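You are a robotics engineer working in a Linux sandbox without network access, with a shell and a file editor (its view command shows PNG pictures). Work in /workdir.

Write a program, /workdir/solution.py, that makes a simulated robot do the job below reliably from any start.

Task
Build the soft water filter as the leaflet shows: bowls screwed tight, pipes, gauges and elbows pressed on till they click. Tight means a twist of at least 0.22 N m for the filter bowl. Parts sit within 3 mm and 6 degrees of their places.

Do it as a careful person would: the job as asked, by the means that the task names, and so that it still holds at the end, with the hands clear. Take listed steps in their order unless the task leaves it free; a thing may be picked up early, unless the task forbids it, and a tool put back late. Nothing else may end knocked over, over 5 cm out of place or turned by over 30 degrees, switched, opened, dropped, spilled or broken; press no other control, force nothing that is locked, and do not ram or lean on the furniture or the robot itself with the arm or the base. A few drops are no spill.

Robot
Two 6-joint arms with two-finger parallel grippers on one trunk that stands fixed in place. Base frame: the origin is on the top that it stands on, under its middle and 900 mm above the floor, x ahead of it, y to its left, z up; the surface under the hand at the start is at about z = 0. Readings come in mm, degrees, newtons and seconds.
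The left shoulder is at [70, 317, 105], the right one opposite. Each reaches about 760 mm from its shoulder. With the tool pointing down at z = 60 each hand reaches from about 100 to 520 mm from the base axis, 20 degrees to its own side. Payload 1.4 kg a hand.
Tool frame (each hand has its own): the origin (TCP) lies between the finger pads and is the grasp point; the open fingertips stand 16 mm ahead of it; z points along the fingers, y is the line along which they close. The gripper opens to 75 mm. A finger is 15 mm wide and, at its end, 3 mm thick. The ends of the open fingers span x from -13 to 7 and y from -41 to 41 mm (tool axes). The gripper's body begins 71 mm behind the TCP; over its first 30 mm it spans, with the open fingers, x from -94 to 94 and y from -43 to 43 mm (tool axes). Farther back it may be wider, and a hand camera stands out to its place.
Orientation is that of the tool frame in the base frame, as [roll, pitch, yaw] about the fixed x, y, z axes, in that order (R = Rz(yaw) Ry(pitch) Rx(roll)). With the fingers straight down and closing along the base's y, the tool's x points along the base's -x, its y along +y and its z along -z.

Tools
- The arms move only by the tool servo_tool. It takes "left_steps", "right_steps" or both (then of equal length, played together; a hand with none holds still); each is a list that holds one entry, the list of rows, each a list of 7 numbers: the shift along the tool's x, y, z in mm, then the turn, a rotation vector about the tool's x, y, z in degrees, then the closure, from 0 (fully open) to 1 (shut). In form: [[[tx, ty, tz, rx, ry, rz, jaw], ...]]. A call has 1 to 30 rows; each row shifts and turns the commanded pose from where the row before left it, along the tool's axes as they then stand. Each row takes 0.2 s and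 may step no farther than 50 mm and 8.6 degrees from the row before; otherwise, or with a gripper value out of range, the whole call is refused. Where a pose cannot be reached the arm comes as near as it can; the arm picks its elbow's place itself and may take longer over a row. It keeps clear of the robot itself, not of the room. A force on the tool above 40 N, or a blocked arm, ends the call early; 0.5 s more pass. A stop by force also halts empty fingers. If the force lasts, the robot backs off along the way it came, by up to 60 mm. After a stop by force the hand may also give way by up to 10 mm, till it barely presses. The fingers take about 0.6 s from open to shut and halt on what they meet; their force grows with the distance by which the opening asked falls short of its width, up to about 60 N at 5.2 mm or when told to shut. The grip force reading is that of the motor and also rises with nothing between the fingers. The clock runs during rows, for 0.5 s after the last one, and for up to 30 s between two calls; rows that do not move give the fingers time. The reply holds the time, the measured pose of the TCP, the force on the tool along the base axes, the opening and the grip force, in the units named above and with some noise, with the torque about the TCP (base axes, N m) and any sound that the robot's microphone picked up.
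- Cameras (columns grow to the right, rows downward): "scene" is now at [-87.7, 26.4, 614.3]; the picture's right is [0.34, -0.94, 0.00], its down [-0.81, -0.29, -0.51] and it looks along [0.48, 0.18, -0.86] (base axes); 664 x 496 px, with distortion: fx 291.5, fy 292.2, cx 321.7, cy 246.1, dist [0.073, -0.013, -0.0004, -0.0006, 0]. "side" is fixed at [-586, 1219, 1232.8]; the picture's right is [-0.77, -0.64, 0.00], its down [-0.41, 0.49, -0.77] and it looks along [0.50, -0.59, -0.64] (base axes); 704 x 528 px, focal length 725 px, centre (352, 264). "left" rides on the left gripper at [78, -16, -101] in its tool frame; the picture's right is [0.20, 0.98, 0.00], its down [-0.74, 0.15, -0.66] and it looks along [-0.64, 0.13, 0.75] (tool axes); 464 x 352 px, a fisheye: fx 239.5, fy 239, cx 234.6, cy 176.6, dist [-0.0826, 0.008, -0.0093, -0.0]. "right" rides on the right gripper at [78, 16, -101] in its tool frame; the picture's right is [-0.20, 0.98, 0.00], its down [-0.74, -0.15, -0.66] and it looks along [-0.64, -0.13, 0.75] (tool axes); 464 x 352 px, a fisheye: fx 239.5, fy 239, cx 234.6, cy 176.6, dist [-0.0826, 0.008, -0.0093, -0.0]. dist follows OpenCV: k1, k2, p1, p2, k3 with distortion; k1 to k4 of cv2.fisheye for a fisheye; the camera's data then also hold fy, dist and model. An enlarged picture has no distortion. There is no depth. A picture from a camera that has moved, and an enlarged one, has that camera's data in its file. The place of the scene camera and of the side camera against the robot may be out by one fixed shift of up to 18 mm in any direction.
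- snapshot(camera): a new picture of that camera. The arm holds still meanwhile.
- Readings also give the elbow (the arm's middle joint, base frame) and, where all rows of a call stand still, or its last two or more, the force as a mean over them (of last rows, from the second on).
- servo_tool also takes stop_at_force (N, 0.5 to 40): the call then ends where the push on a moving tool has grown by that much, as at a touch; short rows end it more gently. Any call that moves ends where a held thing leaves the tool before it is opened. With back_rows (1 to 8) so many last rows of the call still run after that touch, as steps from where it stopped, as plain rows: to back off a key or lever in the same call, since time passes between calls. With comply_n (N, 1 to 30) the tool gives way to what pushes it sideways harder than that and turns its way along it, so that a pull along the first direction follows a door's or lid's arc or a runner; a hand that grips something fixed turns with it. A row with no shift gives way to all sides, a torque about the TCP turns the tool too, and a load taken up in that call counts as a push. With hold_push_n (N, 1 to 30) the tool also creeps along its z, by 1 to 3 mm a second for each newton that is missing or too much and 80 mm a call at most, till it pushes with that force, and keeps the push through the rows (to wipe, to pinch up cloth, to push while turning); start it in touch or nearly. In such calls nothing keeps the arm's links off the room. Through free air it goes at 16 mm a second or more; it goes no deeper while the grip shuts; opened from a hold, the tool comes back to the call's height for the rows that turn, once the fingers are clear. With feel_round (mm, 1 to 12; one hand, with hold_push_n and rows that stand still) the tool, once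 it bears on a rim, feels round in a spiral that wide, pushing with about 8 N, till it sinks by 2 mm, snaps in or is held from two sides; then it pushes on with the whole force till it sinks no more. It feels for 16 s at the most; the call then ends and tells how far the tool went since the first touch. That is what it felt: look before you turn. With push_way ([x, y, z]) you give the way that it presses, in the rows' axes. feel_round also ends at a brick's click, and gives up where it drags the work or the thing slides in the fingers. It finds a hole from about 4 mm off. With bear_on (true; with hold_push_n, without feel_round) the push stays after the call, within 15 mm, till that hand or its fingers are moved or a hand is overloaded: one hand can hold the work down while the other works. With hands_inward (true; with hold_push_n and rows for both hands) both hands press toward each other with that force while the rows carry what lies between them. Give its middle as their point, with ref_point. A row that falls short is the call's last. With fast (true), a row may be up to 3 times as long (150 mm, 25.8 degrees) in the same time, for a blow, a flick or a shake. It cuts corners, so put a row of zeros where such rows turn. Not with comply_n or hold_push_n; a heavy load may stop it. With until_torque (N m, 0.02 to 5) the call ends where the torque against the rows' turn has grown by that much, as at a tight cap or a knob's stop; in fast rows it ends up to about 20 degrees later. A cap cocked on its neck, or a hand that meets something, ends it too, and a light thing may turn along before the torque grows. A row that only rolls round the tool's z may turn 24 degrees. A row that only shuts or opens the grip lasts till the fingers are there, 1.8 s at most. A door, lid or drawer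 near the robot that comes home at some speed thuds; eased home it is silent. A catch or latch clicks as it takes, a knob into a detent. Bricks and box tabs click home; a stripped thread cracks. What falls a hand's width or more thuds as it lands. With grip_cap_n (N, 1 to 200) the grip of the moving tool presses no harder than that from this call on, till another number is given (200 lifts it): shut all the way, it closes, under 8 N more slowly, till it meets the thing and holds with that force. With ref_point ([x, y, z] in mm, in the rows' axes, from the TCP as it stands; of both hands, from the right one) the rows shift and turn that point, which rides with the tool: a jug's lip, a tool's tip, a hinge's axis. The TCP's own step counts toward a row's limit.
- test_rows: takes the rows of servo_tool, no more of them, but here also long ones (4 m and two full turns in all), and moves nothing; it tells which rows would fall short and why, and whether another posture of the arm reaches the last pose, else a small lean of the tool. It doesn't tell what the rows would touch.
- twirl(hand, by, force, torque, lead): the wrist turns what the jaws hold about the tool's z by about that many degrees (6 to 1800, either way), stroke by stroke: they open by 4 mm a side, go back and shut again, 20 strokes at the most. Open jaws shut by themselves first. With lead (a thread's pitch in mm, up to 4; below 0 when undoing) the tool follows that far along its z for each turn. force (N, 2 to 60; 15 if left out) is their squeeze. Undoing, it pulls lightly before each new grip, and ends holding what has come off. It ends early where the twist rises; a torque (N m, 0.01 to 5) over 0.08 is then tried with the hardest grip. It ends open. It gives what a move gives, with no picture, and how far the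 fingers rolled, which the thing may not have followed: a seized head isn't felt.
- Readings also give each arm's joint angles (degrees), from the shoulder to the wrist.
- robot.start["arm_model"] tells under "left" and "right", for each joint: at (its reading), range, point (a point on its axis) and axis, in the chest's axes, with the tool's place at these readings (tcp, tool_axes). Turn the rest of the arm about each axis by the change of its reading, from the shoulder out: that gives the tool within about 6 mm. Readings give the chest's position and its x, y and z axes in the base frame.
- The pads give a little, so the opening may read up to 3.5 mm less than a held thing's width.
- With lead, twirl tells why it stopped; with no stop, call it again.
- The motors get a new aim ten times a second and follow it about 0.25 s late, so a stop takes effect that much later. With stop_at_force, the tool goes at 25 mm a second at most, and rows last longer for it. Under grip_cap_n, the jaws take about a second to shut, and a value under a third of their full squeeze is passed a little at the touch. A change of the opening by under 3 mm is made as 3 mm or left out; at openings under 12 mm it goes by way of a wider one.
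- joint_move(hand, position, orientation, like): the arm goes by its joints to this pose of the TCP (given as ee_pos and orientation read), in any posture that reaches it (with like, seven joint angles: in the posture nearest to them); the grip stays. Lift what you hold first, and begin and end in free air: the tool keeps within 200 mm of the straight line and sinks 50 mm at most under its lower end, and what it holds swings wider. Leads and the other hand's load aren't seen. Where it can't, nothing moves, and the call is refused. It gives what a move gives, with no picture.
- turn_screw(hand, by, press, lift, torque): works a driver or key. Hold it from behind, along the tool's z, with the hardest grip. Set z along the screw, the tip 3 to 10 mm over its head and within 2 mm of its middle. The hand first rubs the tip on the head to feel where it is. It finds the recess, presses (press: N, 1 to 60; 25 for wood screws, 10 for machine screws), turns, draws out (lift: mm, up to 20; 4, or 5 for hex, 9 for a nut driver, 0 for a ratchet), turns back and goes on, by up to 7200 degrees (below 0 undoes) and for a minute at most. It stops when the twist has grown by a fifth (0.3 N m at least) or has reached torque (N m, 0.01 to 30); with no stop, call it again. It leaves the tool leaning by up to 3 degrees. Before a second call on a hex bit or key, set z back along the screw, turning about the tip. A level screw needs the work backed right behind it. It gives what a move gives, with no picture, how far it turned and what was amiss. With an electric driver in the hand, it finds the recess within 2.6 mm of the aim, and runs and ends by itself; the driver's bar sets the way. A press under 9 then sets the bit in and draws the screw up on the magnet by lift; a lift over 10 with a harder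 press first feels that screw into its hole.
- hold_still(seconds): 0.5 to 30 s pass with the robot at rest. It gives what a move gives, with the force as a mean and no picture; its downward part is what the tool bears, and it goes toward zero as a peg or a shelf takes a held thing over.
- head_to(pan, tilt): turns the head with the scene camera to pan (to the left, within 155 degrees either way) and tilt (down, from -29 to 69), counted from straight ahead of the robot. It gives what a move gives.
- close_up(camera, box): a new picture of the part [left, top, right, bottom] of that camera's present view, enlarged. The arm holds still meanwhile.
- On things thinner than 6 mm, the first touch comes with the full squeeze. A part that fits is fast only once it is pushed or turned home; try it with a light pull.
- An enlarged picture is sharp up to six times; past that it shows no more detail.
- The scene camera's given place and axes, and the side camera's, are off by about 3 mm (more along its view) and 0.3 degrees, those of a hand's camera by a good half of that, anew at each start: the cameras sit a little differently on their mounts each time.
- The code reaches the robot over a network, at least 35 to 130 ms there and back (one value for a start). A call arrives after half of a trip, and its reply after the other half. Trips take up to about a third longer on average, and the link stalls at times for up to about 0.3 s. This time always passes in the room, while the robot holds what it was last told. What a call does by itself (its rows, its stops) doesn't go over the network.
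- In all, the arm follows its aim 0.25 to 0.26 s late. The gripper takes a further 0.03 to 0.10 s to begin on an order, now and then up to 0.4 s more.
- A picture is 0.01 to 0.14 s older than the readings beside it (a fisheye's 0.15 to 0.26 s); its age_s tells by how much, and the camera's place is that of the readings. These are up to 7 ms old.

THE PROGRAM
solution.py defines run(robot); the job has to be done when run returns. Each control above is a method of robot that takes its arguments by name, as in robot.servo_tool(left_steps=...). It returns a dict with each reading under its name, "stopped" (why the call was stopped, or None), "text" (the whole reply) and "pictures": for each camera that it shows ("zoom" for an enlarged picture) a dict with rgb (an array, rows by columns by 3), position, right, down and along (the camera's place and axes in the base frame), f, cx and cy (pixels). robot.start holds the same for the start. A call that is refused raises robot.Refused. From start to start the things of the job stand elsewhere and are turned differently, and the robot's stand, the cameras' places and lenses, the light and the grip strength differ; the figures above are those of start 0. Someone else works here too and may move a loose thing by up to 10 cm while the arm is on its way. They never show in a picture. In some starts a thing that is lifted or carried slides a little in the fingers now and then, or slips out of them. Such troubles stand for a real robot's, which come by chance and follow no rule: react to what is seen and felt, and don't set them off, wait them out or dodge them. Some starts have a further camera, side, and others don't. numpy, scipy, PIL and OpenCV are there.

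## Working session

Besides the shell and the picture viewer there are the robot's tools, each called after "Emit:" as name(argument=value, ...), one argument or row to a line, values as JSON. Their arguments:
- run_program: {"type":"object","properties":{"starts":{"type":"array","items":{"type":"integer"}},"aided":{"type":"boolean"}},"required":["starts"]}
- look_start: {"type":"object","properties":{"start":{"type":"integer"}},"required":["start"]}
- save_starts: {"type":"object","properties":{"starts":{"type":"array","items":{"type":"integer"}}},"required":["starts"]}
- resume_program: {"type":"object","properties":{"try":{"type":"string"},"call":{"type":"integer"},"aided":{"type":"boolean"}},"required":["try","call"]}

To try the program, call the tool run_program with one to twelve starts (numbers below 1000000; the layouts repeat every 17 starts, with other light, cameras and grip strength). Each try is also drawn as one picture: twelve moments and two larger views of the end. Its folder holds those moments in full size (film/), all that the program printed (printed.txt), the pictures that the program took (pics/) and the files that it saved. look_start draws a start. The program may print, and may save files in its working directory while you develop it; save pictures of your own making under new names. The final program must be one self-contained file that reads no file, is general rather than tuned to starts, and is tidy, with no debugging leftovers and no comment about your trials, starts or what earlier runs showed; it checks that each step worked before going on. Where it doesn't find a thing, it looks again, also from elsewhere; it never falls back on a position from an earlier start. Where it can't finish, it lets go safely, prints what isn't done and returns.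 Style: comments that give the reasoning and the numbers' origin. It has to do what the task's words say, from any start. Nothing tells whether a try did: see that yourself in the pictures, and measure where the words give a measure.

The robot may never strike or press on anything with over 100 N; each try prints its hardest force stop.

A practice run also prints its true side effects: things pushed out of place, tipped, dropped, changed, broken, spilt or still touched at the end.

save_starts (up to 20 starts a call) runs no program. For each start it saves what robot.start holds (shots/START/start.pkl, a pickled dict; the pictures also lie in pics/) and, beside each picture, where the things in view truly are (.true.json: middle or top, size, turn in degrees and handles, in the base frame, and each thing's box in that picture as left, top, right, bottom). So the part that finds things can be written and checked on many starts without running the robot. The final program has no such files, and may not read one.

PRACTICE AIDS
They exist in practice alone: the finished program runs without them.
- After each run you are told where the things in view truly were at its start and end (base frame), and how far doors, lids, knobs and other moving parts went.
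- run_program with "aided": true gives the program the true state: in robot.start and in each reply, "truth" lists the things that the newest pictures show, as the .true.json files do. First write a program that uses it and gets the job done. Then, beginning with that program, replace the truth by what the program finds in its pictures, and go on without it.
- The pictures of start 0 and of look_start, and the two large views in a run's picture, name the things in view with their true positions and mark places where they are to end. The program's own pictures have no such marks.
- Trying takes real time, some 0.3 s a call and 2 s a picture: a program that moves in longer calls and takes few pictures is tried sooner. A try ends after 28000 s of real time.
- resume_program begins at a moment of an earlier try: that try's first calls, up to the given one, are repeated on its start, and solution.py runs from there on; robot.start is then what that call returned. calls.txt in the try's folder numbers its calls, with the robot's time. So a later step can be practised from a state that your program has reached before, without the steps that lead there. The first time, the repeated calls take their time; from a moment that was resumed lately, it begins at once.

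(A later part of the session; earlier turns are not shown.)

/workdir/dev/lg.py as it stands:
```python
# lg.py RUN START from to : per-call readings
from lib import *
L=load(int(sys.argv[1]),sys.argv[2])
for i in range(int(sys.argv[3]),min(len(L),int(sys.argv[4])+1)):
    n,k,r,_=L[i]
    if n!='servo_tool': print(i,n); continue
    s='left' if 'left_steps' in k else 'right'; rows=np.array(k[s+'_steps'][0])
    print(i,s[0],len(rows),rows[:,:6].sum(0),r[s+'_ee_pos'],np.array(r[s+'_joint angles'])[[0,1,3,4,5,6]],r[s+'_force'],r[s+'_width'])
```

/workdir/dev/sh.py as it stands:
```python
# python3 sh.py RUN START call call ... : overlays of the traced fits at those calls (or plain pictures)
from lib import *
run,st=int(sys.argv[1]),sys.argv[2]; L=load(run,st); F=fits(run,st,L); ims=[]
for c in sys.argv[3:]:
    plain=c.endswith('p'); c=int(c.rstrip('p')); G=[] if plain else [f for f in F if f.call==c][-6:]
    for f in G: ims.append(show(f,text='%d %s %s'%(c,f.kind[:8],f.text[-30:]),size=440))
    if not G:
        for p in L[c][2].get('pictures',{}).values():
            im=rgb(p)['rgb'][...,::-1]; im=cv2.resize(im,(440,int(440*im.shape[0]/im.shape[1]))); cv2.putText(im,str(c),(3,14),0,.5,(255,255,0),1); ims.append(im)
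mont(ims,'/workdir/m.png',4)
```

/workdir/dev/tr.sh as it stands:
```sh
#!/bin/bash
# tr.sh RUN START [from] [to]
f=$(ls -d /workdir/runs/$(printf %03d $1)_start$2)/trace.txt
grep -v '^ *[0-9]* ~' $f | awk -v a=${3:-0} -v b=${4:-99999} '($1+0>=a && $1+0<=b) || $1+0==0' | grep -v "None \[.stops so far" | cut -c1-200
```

View /workdir/m.png

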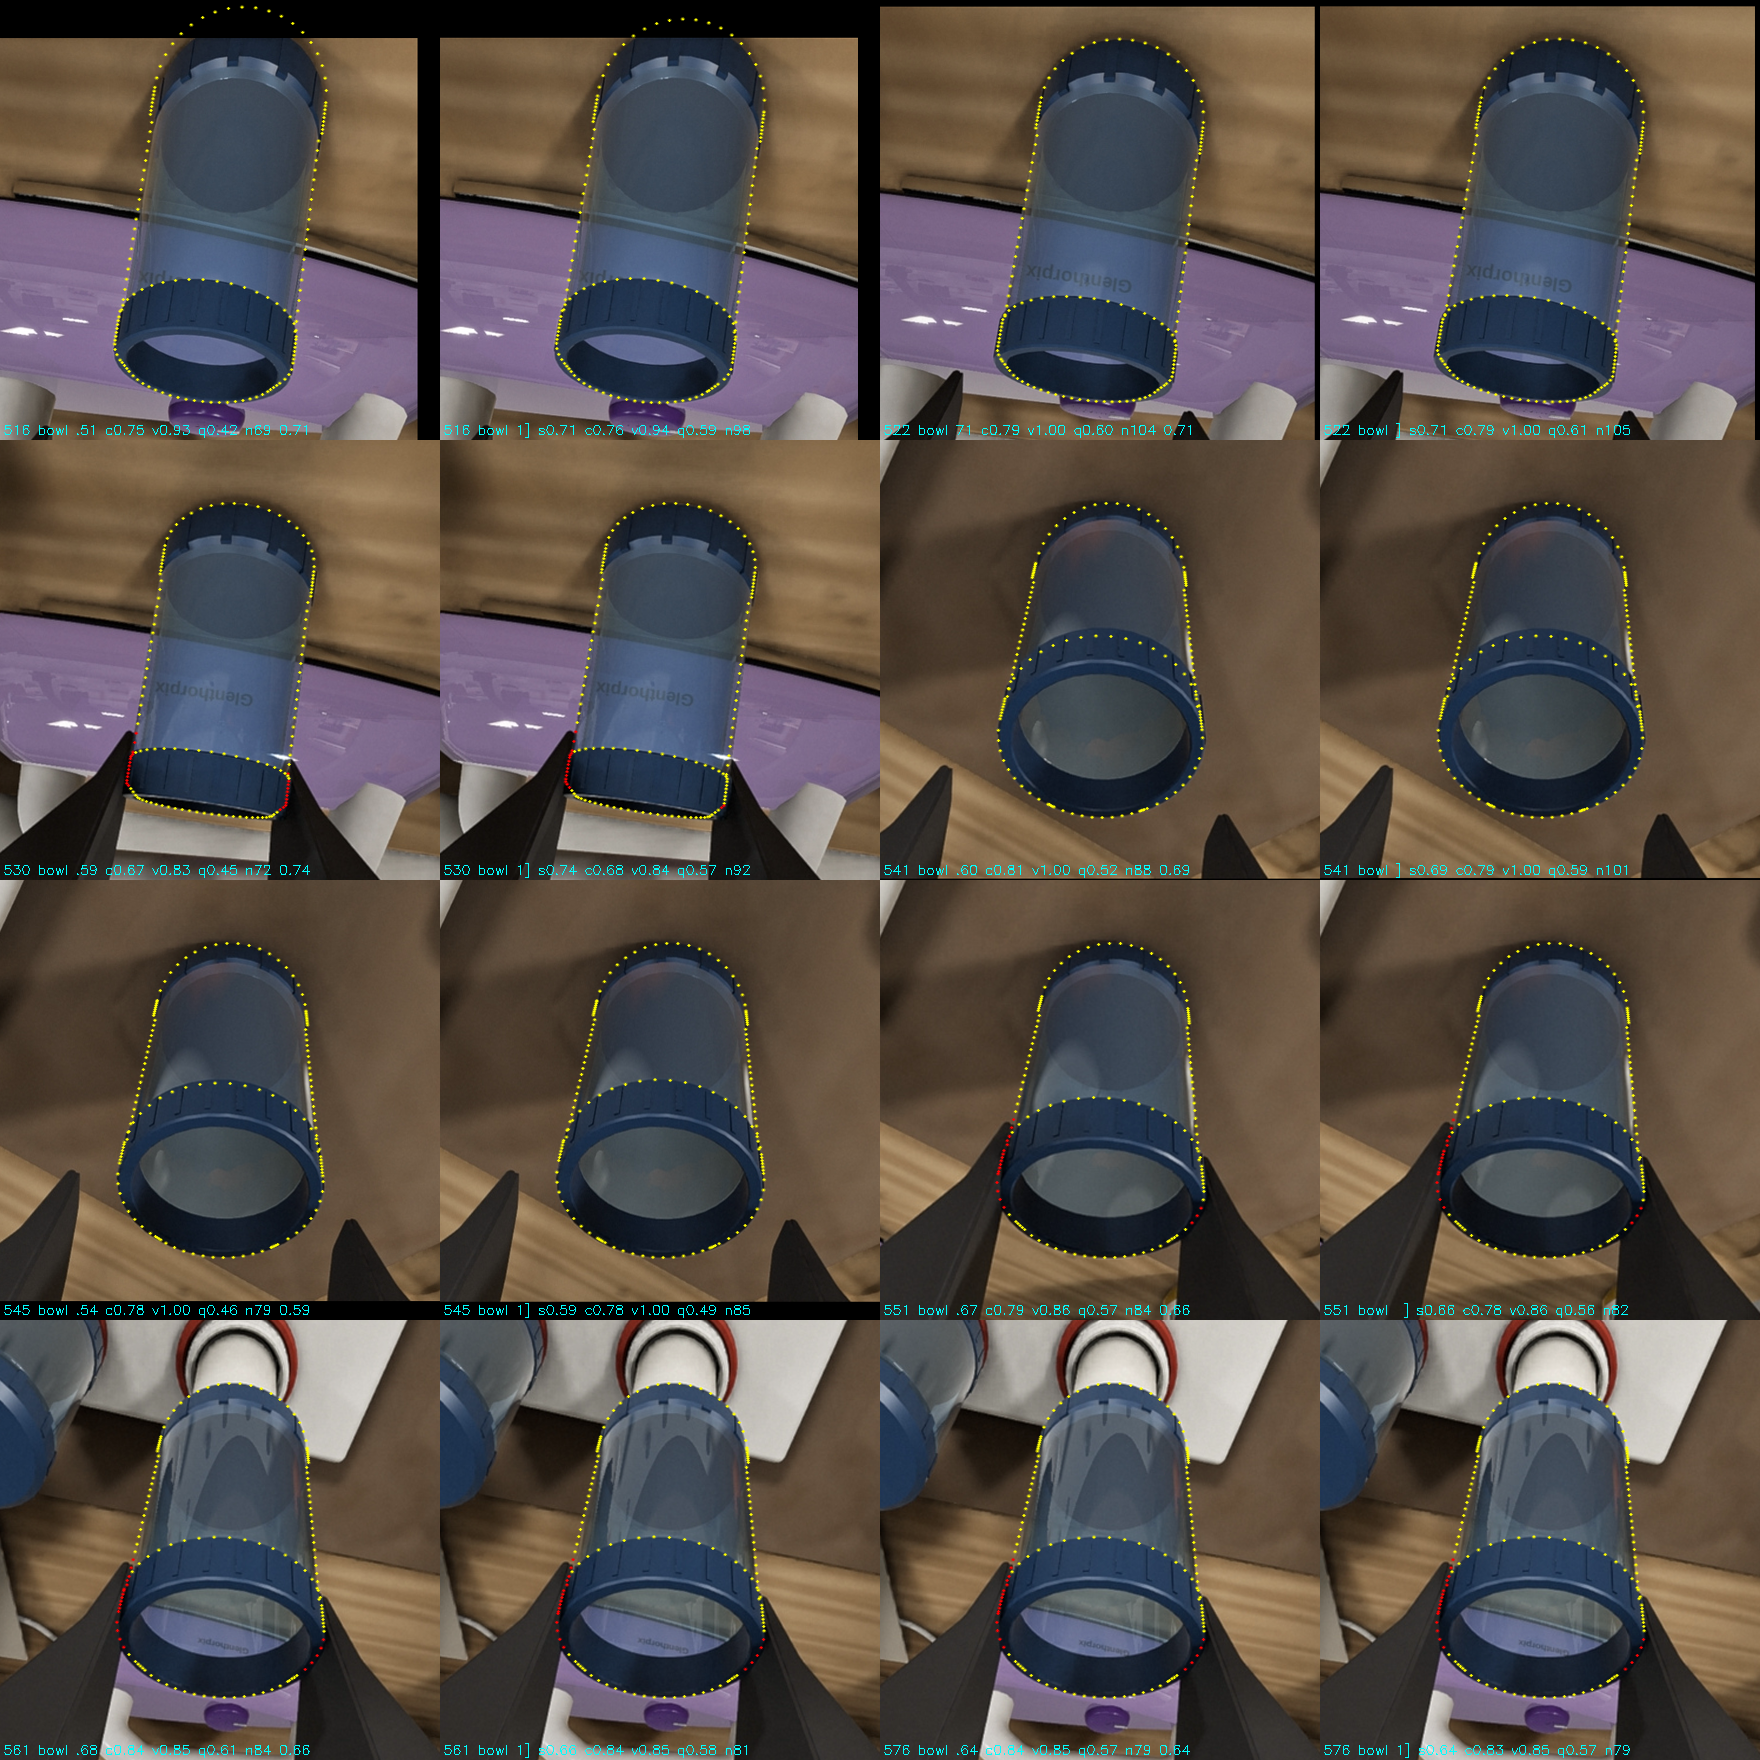

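```bash
cd /workdir/dev; sed -n 1,260p src/b_shapes.py
```

```text
# ---------------------------------------------------------------------------
# Shapes. Sizes were measured on enlarged pictures of the kit and the gripper.
# ---------------------------------------------------------------------------

class Solid:
    """A convex body, for telling what is hidden and what is in the way."""

    def __init__(self, points):
        self.points = np.asarray(points, float)
        self.hull = ConvexHull(self.points)
        planes = np.unique(self.hull.equations.round(4), axis=0)
        self.normals, self.offsets = planes[:, :3].T, planes[:, 3]

    def skin(self, spacing=5.0):
        """Points along the body's edges."""
        ends = self.points[self.hull.simplices[:, [[0, 1], [1, 2], [2, 0]]].reshape(-1, 2)]
        points = np.vstack([np.linspace(a, b, int(np.linalg.norm(b - a) / spacing) + 2) for a, b in ends])
        return points[np.unique((points // spacing), axis=0, return_index=True)[1]]

    def distance(self, points):
        """Never more than the true distance; negative inside."""
        return (points @ self.normals + self.offsets).max(-1)

    def hides(self, eye, points, margin):
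        """Which lines of sight pass through the body, grown by the margin."""
        near = eye @ self.normals + self.offsets - margin
        fall = near - (points @ self.normals + self.offsets - margin)
        fall[np.abs(fall) < 1e-9] = 1e-9
        crossing = near / fall
        enters = np.where(fall > 0, crossing, 0).max(-1)
        return enters < np.where(fall < 0, crossing, 1).min(-1).clip(max=1)


def circle(count):
    angles = np.linspace(0, 2 * np.pi, count, endpoint=False)
    return np.c_[np.cos(angles), np.sin(angles), 0 * angles]


def box(x, y, z):
    return Solid(list(itertools.product(x, y, z)))


def drum(profile, frame=np.eye(4)):
    """The convex body that (radius, height) pairs sweep about the frame's z."""
    return Solid(apply(frame, np.vstack([r * circle(20) + z * UP for r, z in profile])))


def edges(points, along, outward, colour):
    """Edge samples, one a row: place, direction, the side away from `colour`, its number."""
    rows = np.empty((len(points), 10))
    rows[:, :3], rows[:, 3:6], rows[:, 6:9] = points, along, outward
    rows[:, 9] = list(COLOURS).index(colour)
    return rows


class Lathe:
    """A turned surface. The profile runs up its outside as (radius, height, colour from here on).

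    A change of colour shows as an edge inside the outline.
    """

    def __init__(self, profile, frame=np.eye(4), count=48, closed=False):
        self.frame, self.count, self.closed = frame, count, closed
        self.corners = np.array([corner[:2] for corner in profile], float)
        self.colours = [corner[2] for corner in profile]
        runs = np.roll(self.corners, -1, 0) - self.corners
        self.lengths, self.runs = np.linalg.norm(runs, axis=1), unit(runs)
        self.faces = len(profile) - (not closed)

    def solid(self):
        return drum([corner for corner in self.corners if corner[0]], self.frame)

    def outline(self, eye):
        """The edges seen from the eye, before asking what hides them."""
        eye = apply(inverse(self.frame), eye)
        radial, rows = circle(self.count), [np.empty((0, 10))]
        around = np.cross(UP, radial)
        for i in range(self.faces):
            (r, z), (dr, dz), colour = self.corners[i], self.runs[i], self.colours[i]
            if dz > 0.3 and self.lengths[i] > 2:
                # Where the line of sight grazes this cone.
                cosine = (r + dr * (eye[2] - z) / dz) / (np.hypot(*eye[:2]) + 1e-9)
                count = int(np.clip(self.lengths[i] * self.count / 60, 2, 20))
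                runs = (np.arange(count)[:, None] + 0.5) * self.lengths[i] / count
                for side in (-1, 1) if abs(cosine) < 1 else ():
                    angle = heading(eye) * RAD + side * np.arccos(cosine)
                    out = np.array([np.cos(angle), np.sin(angle), 0])
                    along = dr * out + dz * UP
                    rows.append(edges(r * out + z * UP + runs * along, along, out, colour))
            if r == 0 or not (i or self.closed):
                continue
            # The rim between this face and the one before it.
            (br, bz), before = self.runs[i - 1], self.colours[i - 1]
            points = r * radial + z * UP
            lower, upper = bz * radial - br * UP, dz * radial - dr * UP
            sees_lower = ((eye - points) * lower).sum(1) > 0
            sees_upper = ((eye - points) * upper).sum(1) > 0
            convex = br * dz - bz * dr > 1e-6
            onward = (br + dr) * radial + (bz + dz) * UP
            for chosen, outward, inside in (
                    (sees_lower & ~sees_upper & convex, lower + upper, before),
                    (sees_upper & ~sees_lower & convex, lower + upper, colour),
                    (sees_lower & sees_upper & (before != colour), -onward, colour)):
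                rows.append(edges(points[chosen], around[chosen], outward[chosen], inside))
        rows = np.vstack(rows)
        rows[:, :9] = (rows[:, :9].reshape(-1, 3) @ self.frame[:3, :3].T).reshape(-1, 9)
        rows[:, :3] += self.frame[:3, 3]
        return rows


class Shape:
    """A part: its origin is the middle of its mouth, with z up when it is fitted.

    core: points that show the part's colour from wherever they are seen.
    period: the turn about z after which it looks the same, 0 if it is round.
    leans: the turns about y at which it may come to rest if it falls over.
    """

    def __init__(self, colour, lathes, solids, core, period=0, leans=(90,), opaque=True):
        self.lathes, self.solids, self.period, self.leans, self.opaque = lathes, solids, period, leans, opaque
        self.look = self.fallen_look = colour, core
        self.skin = np.vstack([solid.skin() for solid in solids])
        self.corners = np.vstack([solid.points for solid in solids])
        self.height = self.corners[:, 2].max()
        self.middle = self.height / 2 * UP
        self.radius = np.linalg.norm(self.corners - self.middle, axis=1).max()

    def rest(self, lean):
        """Its pose when it is turned about y and touches z = 0, with its middle over the origin."""
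        rotation = turn(lean * Y_AXIS)
        return pose(-np.r_[rotation[:2] @ self.middle, (self.corners @ rotation[2]).min()], rotation)

    def outline(self, eye):
        rows = np.vstack([lathe.outline(eye) for lathe in self.lathes])
        for solid in self.solids if self.opaque else ():
            rows = rows[~solid.hides(eye, rows[:, :3], -0.25)]
        return rows


def tube(radius, low, high, chamfer, colour):
    """The profile of a chamfered cylinder."""
    return [(0, low, colour), (radius - chamfer, low, colour), (radius, low + chamfer, colour),
            (radius, high - chamfer, colour), (radius - chamfer, high, colour), (0, high, colour)]


def body(profile, frame=np.eye(4)):
    return drum([corner[:2] for corner in profile if corner[0]], frame)


def hoops(radius, heights, count=6):
    return np.vstack([radius * circle(count) + z * UP for z in heights])


def make_ring():
    section = (26.75, 2.5) + 2.58 * (circle(8) @ turn(22.5 * UP))[:, :2]
    lathe = Lathe([(*corner, "red") for corner in section], count=64, closed=True)
    # It has no side to lie on, but may end propped against another part.
    return Shape("red", [lathe], [drum([(29, 0), (29, 5)])], hoops(26.7, [2.5], 24), leans=(32,), opaque=False)


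def make_cartridge(colour):
    foot, head = tube(18.95, 0, 5, 1, colour), tube(18.95, 70, 75, 1, colour)
    side = [(18.4, 5, colour), (18.4, 70, colour)]
    return Shape(colour, [Lathe(foot[:4]), Lathe(side), Lathe(head[2:])],
                 [body(tube(18.5, 0, 75, 0.8, colour))], hoops(14, [4, 26, 49, 71]))


def make_bowl():
    collar = [(0, 0, "navy"), (27.9, 0, "navy"), (28.3, 0.4, "navy"), (28.3, 11.5, "navy")]
    glass = [(27.5, 11.5, "glass"), (27.5, 79, "glass")]
    cap = [(0, 79.2, "navy"), (28, 79.2, "navy"), (28, 88, "navy"), (24, 92, "navy"), (0, 92, "navy")]
    return Shape("navy", [Lathe(collar), Lathe(glass), Lathe(cap)],
                 [body(collar), body(glass), body(cap)], np.vstack([hoops(23, [86], 12), hoops(10, [86])]))


def make_gauge():
    socket, case = tube(8.9, 0, 16, 0.6, "brass"), tube(16.9, 20, 36, 1.5, "steel")
    case.insert(5, (14.85, 36, "white"))
    gauge = Shape("white", [Lathe(socket[:4]), Lathe(case)], [drum([(9, 0), (9, 20)]), body(case)],
                  np.vstack([hoops(11, [36], 12), hoops(5, [36])]), leans=(69, 90, 180))
    gauge.fallen_look = "brass", hoops(5, [3, 8])  # the dial may face away
    return gauge


def make_post(height, colour, y=0):
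    """An upright of a pipe."""
    profile = [(0, 0), (8.45, 0), (8.95, 0.5), (8.95, height - 1), (7.95, height), (0, height)]
    return Lathe([(*corner, colour) for corner in profile], pose(y * Y_AXIS))


def make_link():
    bar = Lathe(tube(6.95, -8, 8, 0, "grey")[2:4], pose((0, 0, 23), turn((-90, 0, 0))))
    lathes = [make_post(32, "grey", -16), make_post(32, "grey", 16), bar]
    core = np.vstack([hoops(6, [4, 16, 28], 4) + y * Y_AXIS for y in (-16, 16)] + [hoops(4, [23], 4)])
    return Shape("grey", lathes, [lathe.solid() for lathe in lathes], core, period=180)


def make_elbow(colour):
    """The spout points along y."""
    spout = Lathe(tube(5.5, 7, 24, 0.6, colour)[2:], pose((0, 0, 25), turn((-90, 0, 0))))
    lathes = [make_post(34, colour), spout]
    core = np.vstack([hoops(6, [4, 16, 30], 4)] + [hoops(2, [25], 3) + y * Y_AXIS for y in (15, 20)])
    return Shape(colour, lathes, [lathe.solid() for lathe in lathes], core, period=360, leans=(90, -90))


class BlockShape:
    """The origin is the middle of the top; x points to the necks and y to the inlet."""

    THICKNESS, FILLET = 30, 5.2
    NECKS = [np.array([32., y, 0]) for y in (90, 0, -90)]  # sediment, carbon, resin
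    NECK_HEIGHT, SPIGOT_HEIGHT = 13, 22
    NIPPLES = [np.array([-46., y, 0]) for y in (140, 98, 60, 28, -28, -60, -98, -140)]
    NIPPLE_HEIGHT = 13.6

    def __init__(self):
        nipple = [(3.9, 0, "brass"), (3.9, self.NIPPLE_HEIGHT - 1.4, "brass"),
                  (2.5, self.NIPPLE_HEIGHT, "brass"), (0, self.NIPPLE_HEIGHT, "brass")]
        self.lathes = [Lathe([(5, 0, "white")] + nipple, pose(at), 20) for at in self.NIPPLES]
        self.slab = box((-70, 70), (-160, 160), (-self.THICKNESS, 0))
        self.studs = [body(nipple, pose(at)) for at in self.NIPPLES]
        for at in self.NECKS:
            self.studs += [drum([(23.2, 0), (23.2, self.NECK_HEIGHT)], pose(at)),
                           drum([(5, 0), (5, self.SPIGOT_HEIGHT)], pose(at))]
        self.skin = np.vstack([solid.skin() for solid in [self.slab] + self.studs])
        # For hiding, the slab is lower, so that it doesn't hide what lies on it.
        self.solids = [box((-70, 70), (-160, 160), (-self.THICKNESS, -4))] + self.studs
        self.core = np.array(list(itertools.product((-60, -28, 60), range(-148, 149, 37), [0])), float)
        rows, radial = [], circle(24)
        for neck in self.NECKS:
            label = np.array([-7.8, neck[1], 0])
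            for side in (-1, 1):
                rows.append(edges(label + side * 5.45 * X_AXIS + np.outer(range(-24, 25, 4), Y_AXIS),
                                  Y_AXIS, -side * X_AXIS, "white"))
                rows.append(edges(label + side * 25.9 * Y_AXIS + np.outer(range(-4, 5, 2), X_AXIS),
                                  X_AXIS, -side * Y_AXIS, "white"))
            rows.append(edges(neck + 20.35 * radial + self.NECK_HEIGHT * UP,
                              np.cross(UP, radial), -radial, "white"))
        self.marks = np.vstack(rows)

    def outline(self, eye):
        rows = [self.marks] + [lathe.outline(eye) for lathe in self.lathes]
        for out, along, half, length in ((X_AXIS, Y_AXIS, 70, 150), (Y_AXIS, X_AXIS, 160, 60)):
            for outward in (out, -out):
                # The line of sight grazes the rounded edge, unless it sees the side below.
                axis = outward * (half - self.FILLET) - self.FILLET * UP
                normal = unit(np.cross(along, axis - eye))
                normal *= np.sign(normal @ outward)
                if normal[2] > 0.05:
                    runs = np.outer(range(-length, length + 1, 6), along)
                    rows.append(edges(axis + self.FILLET * normal + runs, along, normal, "white"))
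        rows = np.vstack(rows)
        for solid in self.studs:
            rows = rows[~solid.hides(eye, rows[:, :3], -0.25)]
        return rows


# A ring comes on a rack of two short bars, which stick out from under it.
RACK_HEIGHT = 7
RACK = np.vstack([box((side * 19, side * 33), (-4, 4), (0, RACK_HEIGHT)).skin(3) for side in (1, -1)])
```

```bash
cd /workdir/dev; ./tr.sh 42 29 | grep "found\|SEAT\|#\|DROP" | sed -n 17,90p | cut -c1-150; echo; ./tr.sh 42 24 | grep "found\|SEAT\|#\|DROP" | grep -i "pipe\|carbon car" | cut -c1-150
```

```text
  77  SEAT carbon sealing ring left [ 322.  -224.2   19.7] pitch 38 yaw -60.0 -1.0 cost 1.1 2.0 2.8
  95  DROPPED ring
  95  # carbon sealing ring: dropped
 105    found ring [324.1 -85.4  14.7] 0 21.4 0.00 0.84
 105  SEAT carbon sealing ring right [ 422.2 -226.2   19.7] pitch 38 yaw 15.0 59.0 cost 1.1 1.6 3.5
 153  SEAT free spot left [324.1 -85.4  12.7] pitch 15 yaw -53.6 -61.0 cost 4.0 3.8 3.1
 166  # resin sealing ring: the ring is not where it was
 179    found ring [363.7 -68.7  15.3] 0 29.3 0.00 0.73
 179  SEAT free spot right [363.7 -68.7  12.7] pitch 15 yaw 44.3 59.0 cost 4.0 3.8 3.1
 203  SEAT resin sealing ring left [259.6 -43.5  12.7] pitch 22 yaw -59.0 -46.0 cost 4.2 3.8 2.8
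 241  SEAT resin cartridge left [343.4 411.3  12.8] pitch 15 yaw 13.8 -31.0 cost 0.01 0.00 0.00
 275  SEAT carbon cartridge left [344.2 585.   14.2] pitch 8 yaw -0.85 -16.0 cost 0.03 2.3 0.00
 293  DROPPED carbon cartridge
 293  # carbon cartridge: dropped
 300    found carbon cartridge [364.3 550.   27.9] 90 -111.8 90.0 0.77
 300  SEAT free spot left [378.3 584.8  27.9] pitch 24 yaw 68.2 -61.0 cost 0.23 8.5 0.00
 312  # carbon cartridge: the carbon cartridge is not where it was
 331    found carbon cartridge [365.8 548.2  28.6] 90 -112.1 90.0 0.77
 331  SEAT free spot left [379.9 582.9  28.6] pitch 24 yaw 67.9 -61.0 cost 0.23 8.2 0.00
 343  # carbon cartridge: the carbon cartridge is not where it was
 362    found carbon cartridge [365.2 548.2  28.6] 90 -112.0 90.0 0.77
 362  SEAT free spot left [379.3 583.   28.6] pitch 24 yaw 68.0 -61.0 cost 0.23 8.2 0.00
 374  # carbon cartridge: the carbon cartridge is not where it was
 393    found carbon cartridge [365.6 548.3  28.5] 90 -112.1 90.0 0.77
 393  SEAT free spot left [379.7 583.   28.5] pitch 24 yaw 67.9 -61.0 cost 0.23 8.2 0.00
 405  # carbon cartridge: the carbon cartridge is not where it was
 424    found carbon cartridge [365.4 548.2  28.6] 90 -112.2 90.0 0.77
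 424  SEAT free spot left [379.6 582.9  28.6] pitch 24 yaw 67.8 -61.0 cost 0.23 8.2 0.00
 436  # carbon cartridge: the carbon cartridge is not where it was
 455    found carbon cartridge [365.5 548.2  29. ] 90 68.0 90.0 0.77
 455  SEAT free spot left [344.6 495.8  12.7] pitch 15 yaw 29.0 -61.0 cost 0.01 0.00 0.00
 480  # carbon cartridge: the carbon cartridge has fallen over and cannot be stood up
 483  SEAT sediment cartridge left [260.5 -42.1  12.7] pitch 15 yaw -61.1 -1.0 cost 0.01 0.00 0.00
 500  DROPPED sediment cartridge
 500  # sediment cartridge: dropped
 540    found sediment cartridge [304.3 106.9  63.2] 90 -119.4 91.7 0.65
 540  SEAT free spot right [322.8 139.5  64.3] pitch 36 yaw 60.6 -216.8 cost 0.92 2.1 0.26
 564  SEAT sediment cartridge left [254.8 -36.2  12.7] pitch 15 yaw -61.1 -1.0 cost 0.01 0.00 0.00
 598  SEAT resin bowl left [437.8 408.9  13.2] pitch 38 yaw -1.0 -46.0 cost 1.1 0.05 0.13
 632  SEAT carbon bowl left [438.9 493.5  13.5] pitch 38 yaw -1.2 -16.0 cost 1.1 0.09 0.00
 681  SEAT sediment bowl left [440.6 581.9  15. ] pitch 45 yaw 44.0 -1.0 cost 1.7 1.5 0.15
 714  SEAT first link pipe left [243.3 419.8  12.6] pitch 30 yaw -1.1 -1.0 cost 0.52 0.16 3.8
 732  DROPPED link pipe
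 732  # first link pipe: dropped
 744    found link pipe [282.  389.   16.5] 90 -50.3 90.0 0.72
 744  SEAT free spot left [242.1 501.2  12.7] pitch 15 yaw 43.9 -61.0 cost 0.01 0.00 0.00
 767  # first link pipe: the link pipe has fallen over and cannot be stood up
 778  # first link pipe: the link pipe has fallen over and cannot be stood up
 786  # first link pipe: the link pipe has fallen over and cannot be stood up
 794  # first link pipe: the link pipe has fallen over and cannot be stood up
 802  # first link pipe: the link pipe has fallen over and cannot be stood up
 810  # first link pipe: the link pipe has fallen over and cannot be stood up
 811  SEAT second link pipe right [ 424.  -136.1   12.7] pitch 38 yaw -1.6 -1.0 cost 1.1 0.10 1.8
 848  SEAT inlet gauge left [ 233.4 -142.3   13. ] pitch 38 yaw -46.0 -46.0 cost 1.1 0.04 0.39
 866  DROPPED gauge
 866  # inlet gauge: dropped
 879    found gauge [ 233.8 -122.1   28.2] 69 87.1 73.7 0.72
 879  SEAT free spot left [ 233.  -139.4   23.1] pitch 36 yaw -92.9 -255.1 cost 0.92 5.0 0.52
 884  # inlet gauge: the gauge lies otherwise than planned for
 893  SEAT free spot left [ 235.4 -136.6   18.8] pitch 36 yaw -86.6 76.4 cost 0.92 5.0 0.15
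 898  # inlet gauge: the gauge lies otherwise than planned for
 907  SEAT free spot left [ 231.7 -137.9   21.2] pitch 36 yaw -92.2 89.0 cost 0.92 5.0 0.24
 912  # inlet gauge: the gauge lies otherwise than planned for
 921  SEAT free spot left [ 234.  -136.5   17.4] pitch 36 yaw -90.6 75.8 cost 0.92 5.0 0.15
 945  SEAT inlet gauge left [389.7 438.8  12.7] pitch 38 yaw -61.1 44.0 cost 1.1 0.78 1.3
 950  # inlet gauge: the gauge lies otherwise than planned for
 960  SEAT inlet gauge left [260.8 -43.2  12.7] pitch 45 yaw -61.2 44.0 cost 1.7 0.00 0.52
1003  SEAT outlet gauge left [390.  441.9  13.1] pitch 0 yaw 36.9 -121.0 cost 0.23 1.5 0.55
1018  DROPPED gauge
1018  # outlet gauge: dropped
1043    found gauge [414.  449.5  25.7] 69 20.1 69.0 0.62
1043  SEAT free spot left [398.2 443.7  19.2] pitch 36 yaw 20.1 29.0 cost 0.92 0.12 0.84
1064  SEAT free spot left [245.7 -50.5  21.1] pitch 36 yaw -151.0 89.0 cost 0.92 0.91 0.24
1069  # outlet gauge: the gauge lies otherwise than planned for

   9    found link pipe [ 393.4 -133.2   35.6] 0 -0.91 0.00 0.87
   9    found link pipe [212.7 422.5  35.3] 0 -181.0 0.00 0.82
   9    found carbon cartridge [315.  583.   57.2] 0 -1.00 0.00 0.67
 216  SEAT carbon cartridge left [315.  583.   19.7] pitch 8 yaw -1.00 -16.0 cost 0.03 2.1 0.00
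 235  DROPPED carbon cartridge
 235  # carbon cartridge: dropped
 245    found carbon cartridge [349.9 557.4  36.9] 90 -110.2 90.0 0.74
 270  # carbon cartridge: the carbon cartridge has fallen over and cannot be stood up
 347  SEAT carbon cartridge left [350.2 -49.9  19.7] pitch 22 yaw -61.0 -16.0 cost 0.16 0.02 0.00
 588  SEAT first link pipe left [212.7 422.5  19.3] pitch 22 yaw -1.0 -1.0 cost 0.16 0.18 4.4
 604  DROPPED link pipe
 604  # first link pipe: dropped
 616    found link pipe [206.6 331.6  28.3] 90 -186.9 90.0 0.84
 616  # first link pipe: the link pipe has fallen over and cannot be stood up
 620  # first link pipe: the link pipe has fallen over and cannot be stood up
 624  # first link pipe: the link pipe has fallen over and cannot be stood up
 628  # first link pipe: the link pipe has fallen over and cannot be stood up
 632  # first link pipe: the link pipe has fallen over and cannot be stood up
 636  # first link pipe: the link pipe has fallen over and cannot be stood up
 637  SEAT second link pipe right [ 393.4 -133.2   19.6] pitch 38 yaw -0.91 -1.0 cost 1.1 0.10 1.7
 650  DROPPED link pipe
 650  # second link pipe: dropped
 663    found link pipe [ 393.3 -134.    35.1] 0 -0.84 0.00 0.86
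 663  SEAT second link pipe right [ 393.3 -134.    19.7] pitch 38 yaw -0.84 -1.0 cost 1.1 0.09 1.7
1036  # undone ['first link pipe']
```

```bash
cd /workdir/dev; ./tr.sh 42 29 296 315; python3 sh.py 42 29 300 304 304p 312 744 743p; cp ../m.png ../m1.png; python3 lg.py 42 29 300 313 | cut -c1-170
```

```text
 300    found carbon cartridge [364.3 550.   27.9] 90 -111.8 90.0 0.77
 300  SEAT free spot left [378.3 584.8  27.9] pitch 24 yaw 68.2 -61.0 cost 0.23 8.5 0.00
 303    inspect carbon cartridge [-0.7 -0.9  3.  -0.4  0.1  0.2] [377.5 583.9  30.9] s0.98 c0.93 v0.49 q0.91 n46
 312    other? [  -0.4  -56.1    3.2    2.1    2.3 -151.5] s0.30 c0.13 v0.28 q0.07 n8 0
 312    inspect carbon cartridge [  -0.4  -56.1    3.2    2.1    2.3 -151.5] [377.1 527.8  34.1] s0.30 c0.13 v0.28 q0.07 n8
 312  # carbon cartridge: the carbon cartridge is not where it was
 315    confirm link pipe [ 0.3 -1.   0.2  0.1 -0.2 -0.1] s0.88 c0.85 v1.00 q0.79 n158 s0.89 c0.85 v1.00 q0.79 n159
300 close_up
301 l 15 [ 35.2  34.2  34.6 -10.8 -12.6 -33.6] [353.3, 530.7, 134.9] [-35.1  10.7  91.2  56.8 104.2  29.4] [0.6, 0.9, 0.9] 13.0
302 l 4 [0. 0. 0. 0. 0. 0.] [352.9, 530.6, 134.6] [-35.1  10.4  91.6  56.5 104.4  29.6] [0.8, 1.0, -0.5] 53.0
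303 close_up
304 l 4 [ 6.7 -1.9  8.5  0.  -0.1 -0. ] [352.8, 529.7, 125.4] [-34.9  10.4  93.7  54.6 104.6  29.9] [0.3, 1.1, 0.7] 53.0
305 l 4 [ 3.7  1.1  8.6 -0.  -0.2 -0.2] [352.3, 530.2, 116.5] [-35.   10.1  96.1  52.2 104.6  29.9] [0.9, 1.0, 0.6] 53.0
306 l 4 [ 6.8 -0.7 12.9 -0.4  0.6  0.3] [352.0, 529.9, 106.0] [-34.9  10.2  98.4  49.8 105.   30.1] [0.5, 0.7, 0.6] 53.0
307 l 4 [ 5.3 -0.1 10.3  0.3  0.5  0.4] [351.7, 529.1, 96.8] [-34.8  10.2 100.5  47.7 105.   30.2] [-0.4, 1.2, -0.2] 53.0
308 l 4 [ 4.4  0.3  9.7 -0.   0.1  0. ] [351.7, 530.5, 86.6] [-35.   10.7 102.4  45.3 104.9  30.1] [-1.4, 0.2, 0.3] 53.0
309 l 4 [ 5.3 -1.5  8.8  0.1  0.   0.3] [352.2, 529.6, 75.8] [-34.9  11.1 104.3  42.9 104.9  30. ] [0.3, -0.9, -0.4] 53.0
310 l 4 [ 3.7  1.4  9.4 -0.2 -0.  -0.3] [352.4, 531.5, 65.9] [-35.   11.6 106.1  40.5 104.9  29.8] [0.4, 0.5, 0.6] 53.0
311 l 3 [ 1.4 -0.9 -4.7  0.2  0.  -0.2] [352.2, 529.7, 65.2] [-34.9  11.5 106.2  40.5 104.8  29.9] [0.3, 0.4, 0.9] 53.0
312 close_up
313 l 5 [-20.   -1.2 -31.2   0.4  -1.2  -0.1] [352.2, 530.2, 92.4] [-34.9  10.4 101.3  46.5 104.8  29.9] [-0.5, -0.4, -0.2] 53.0
```

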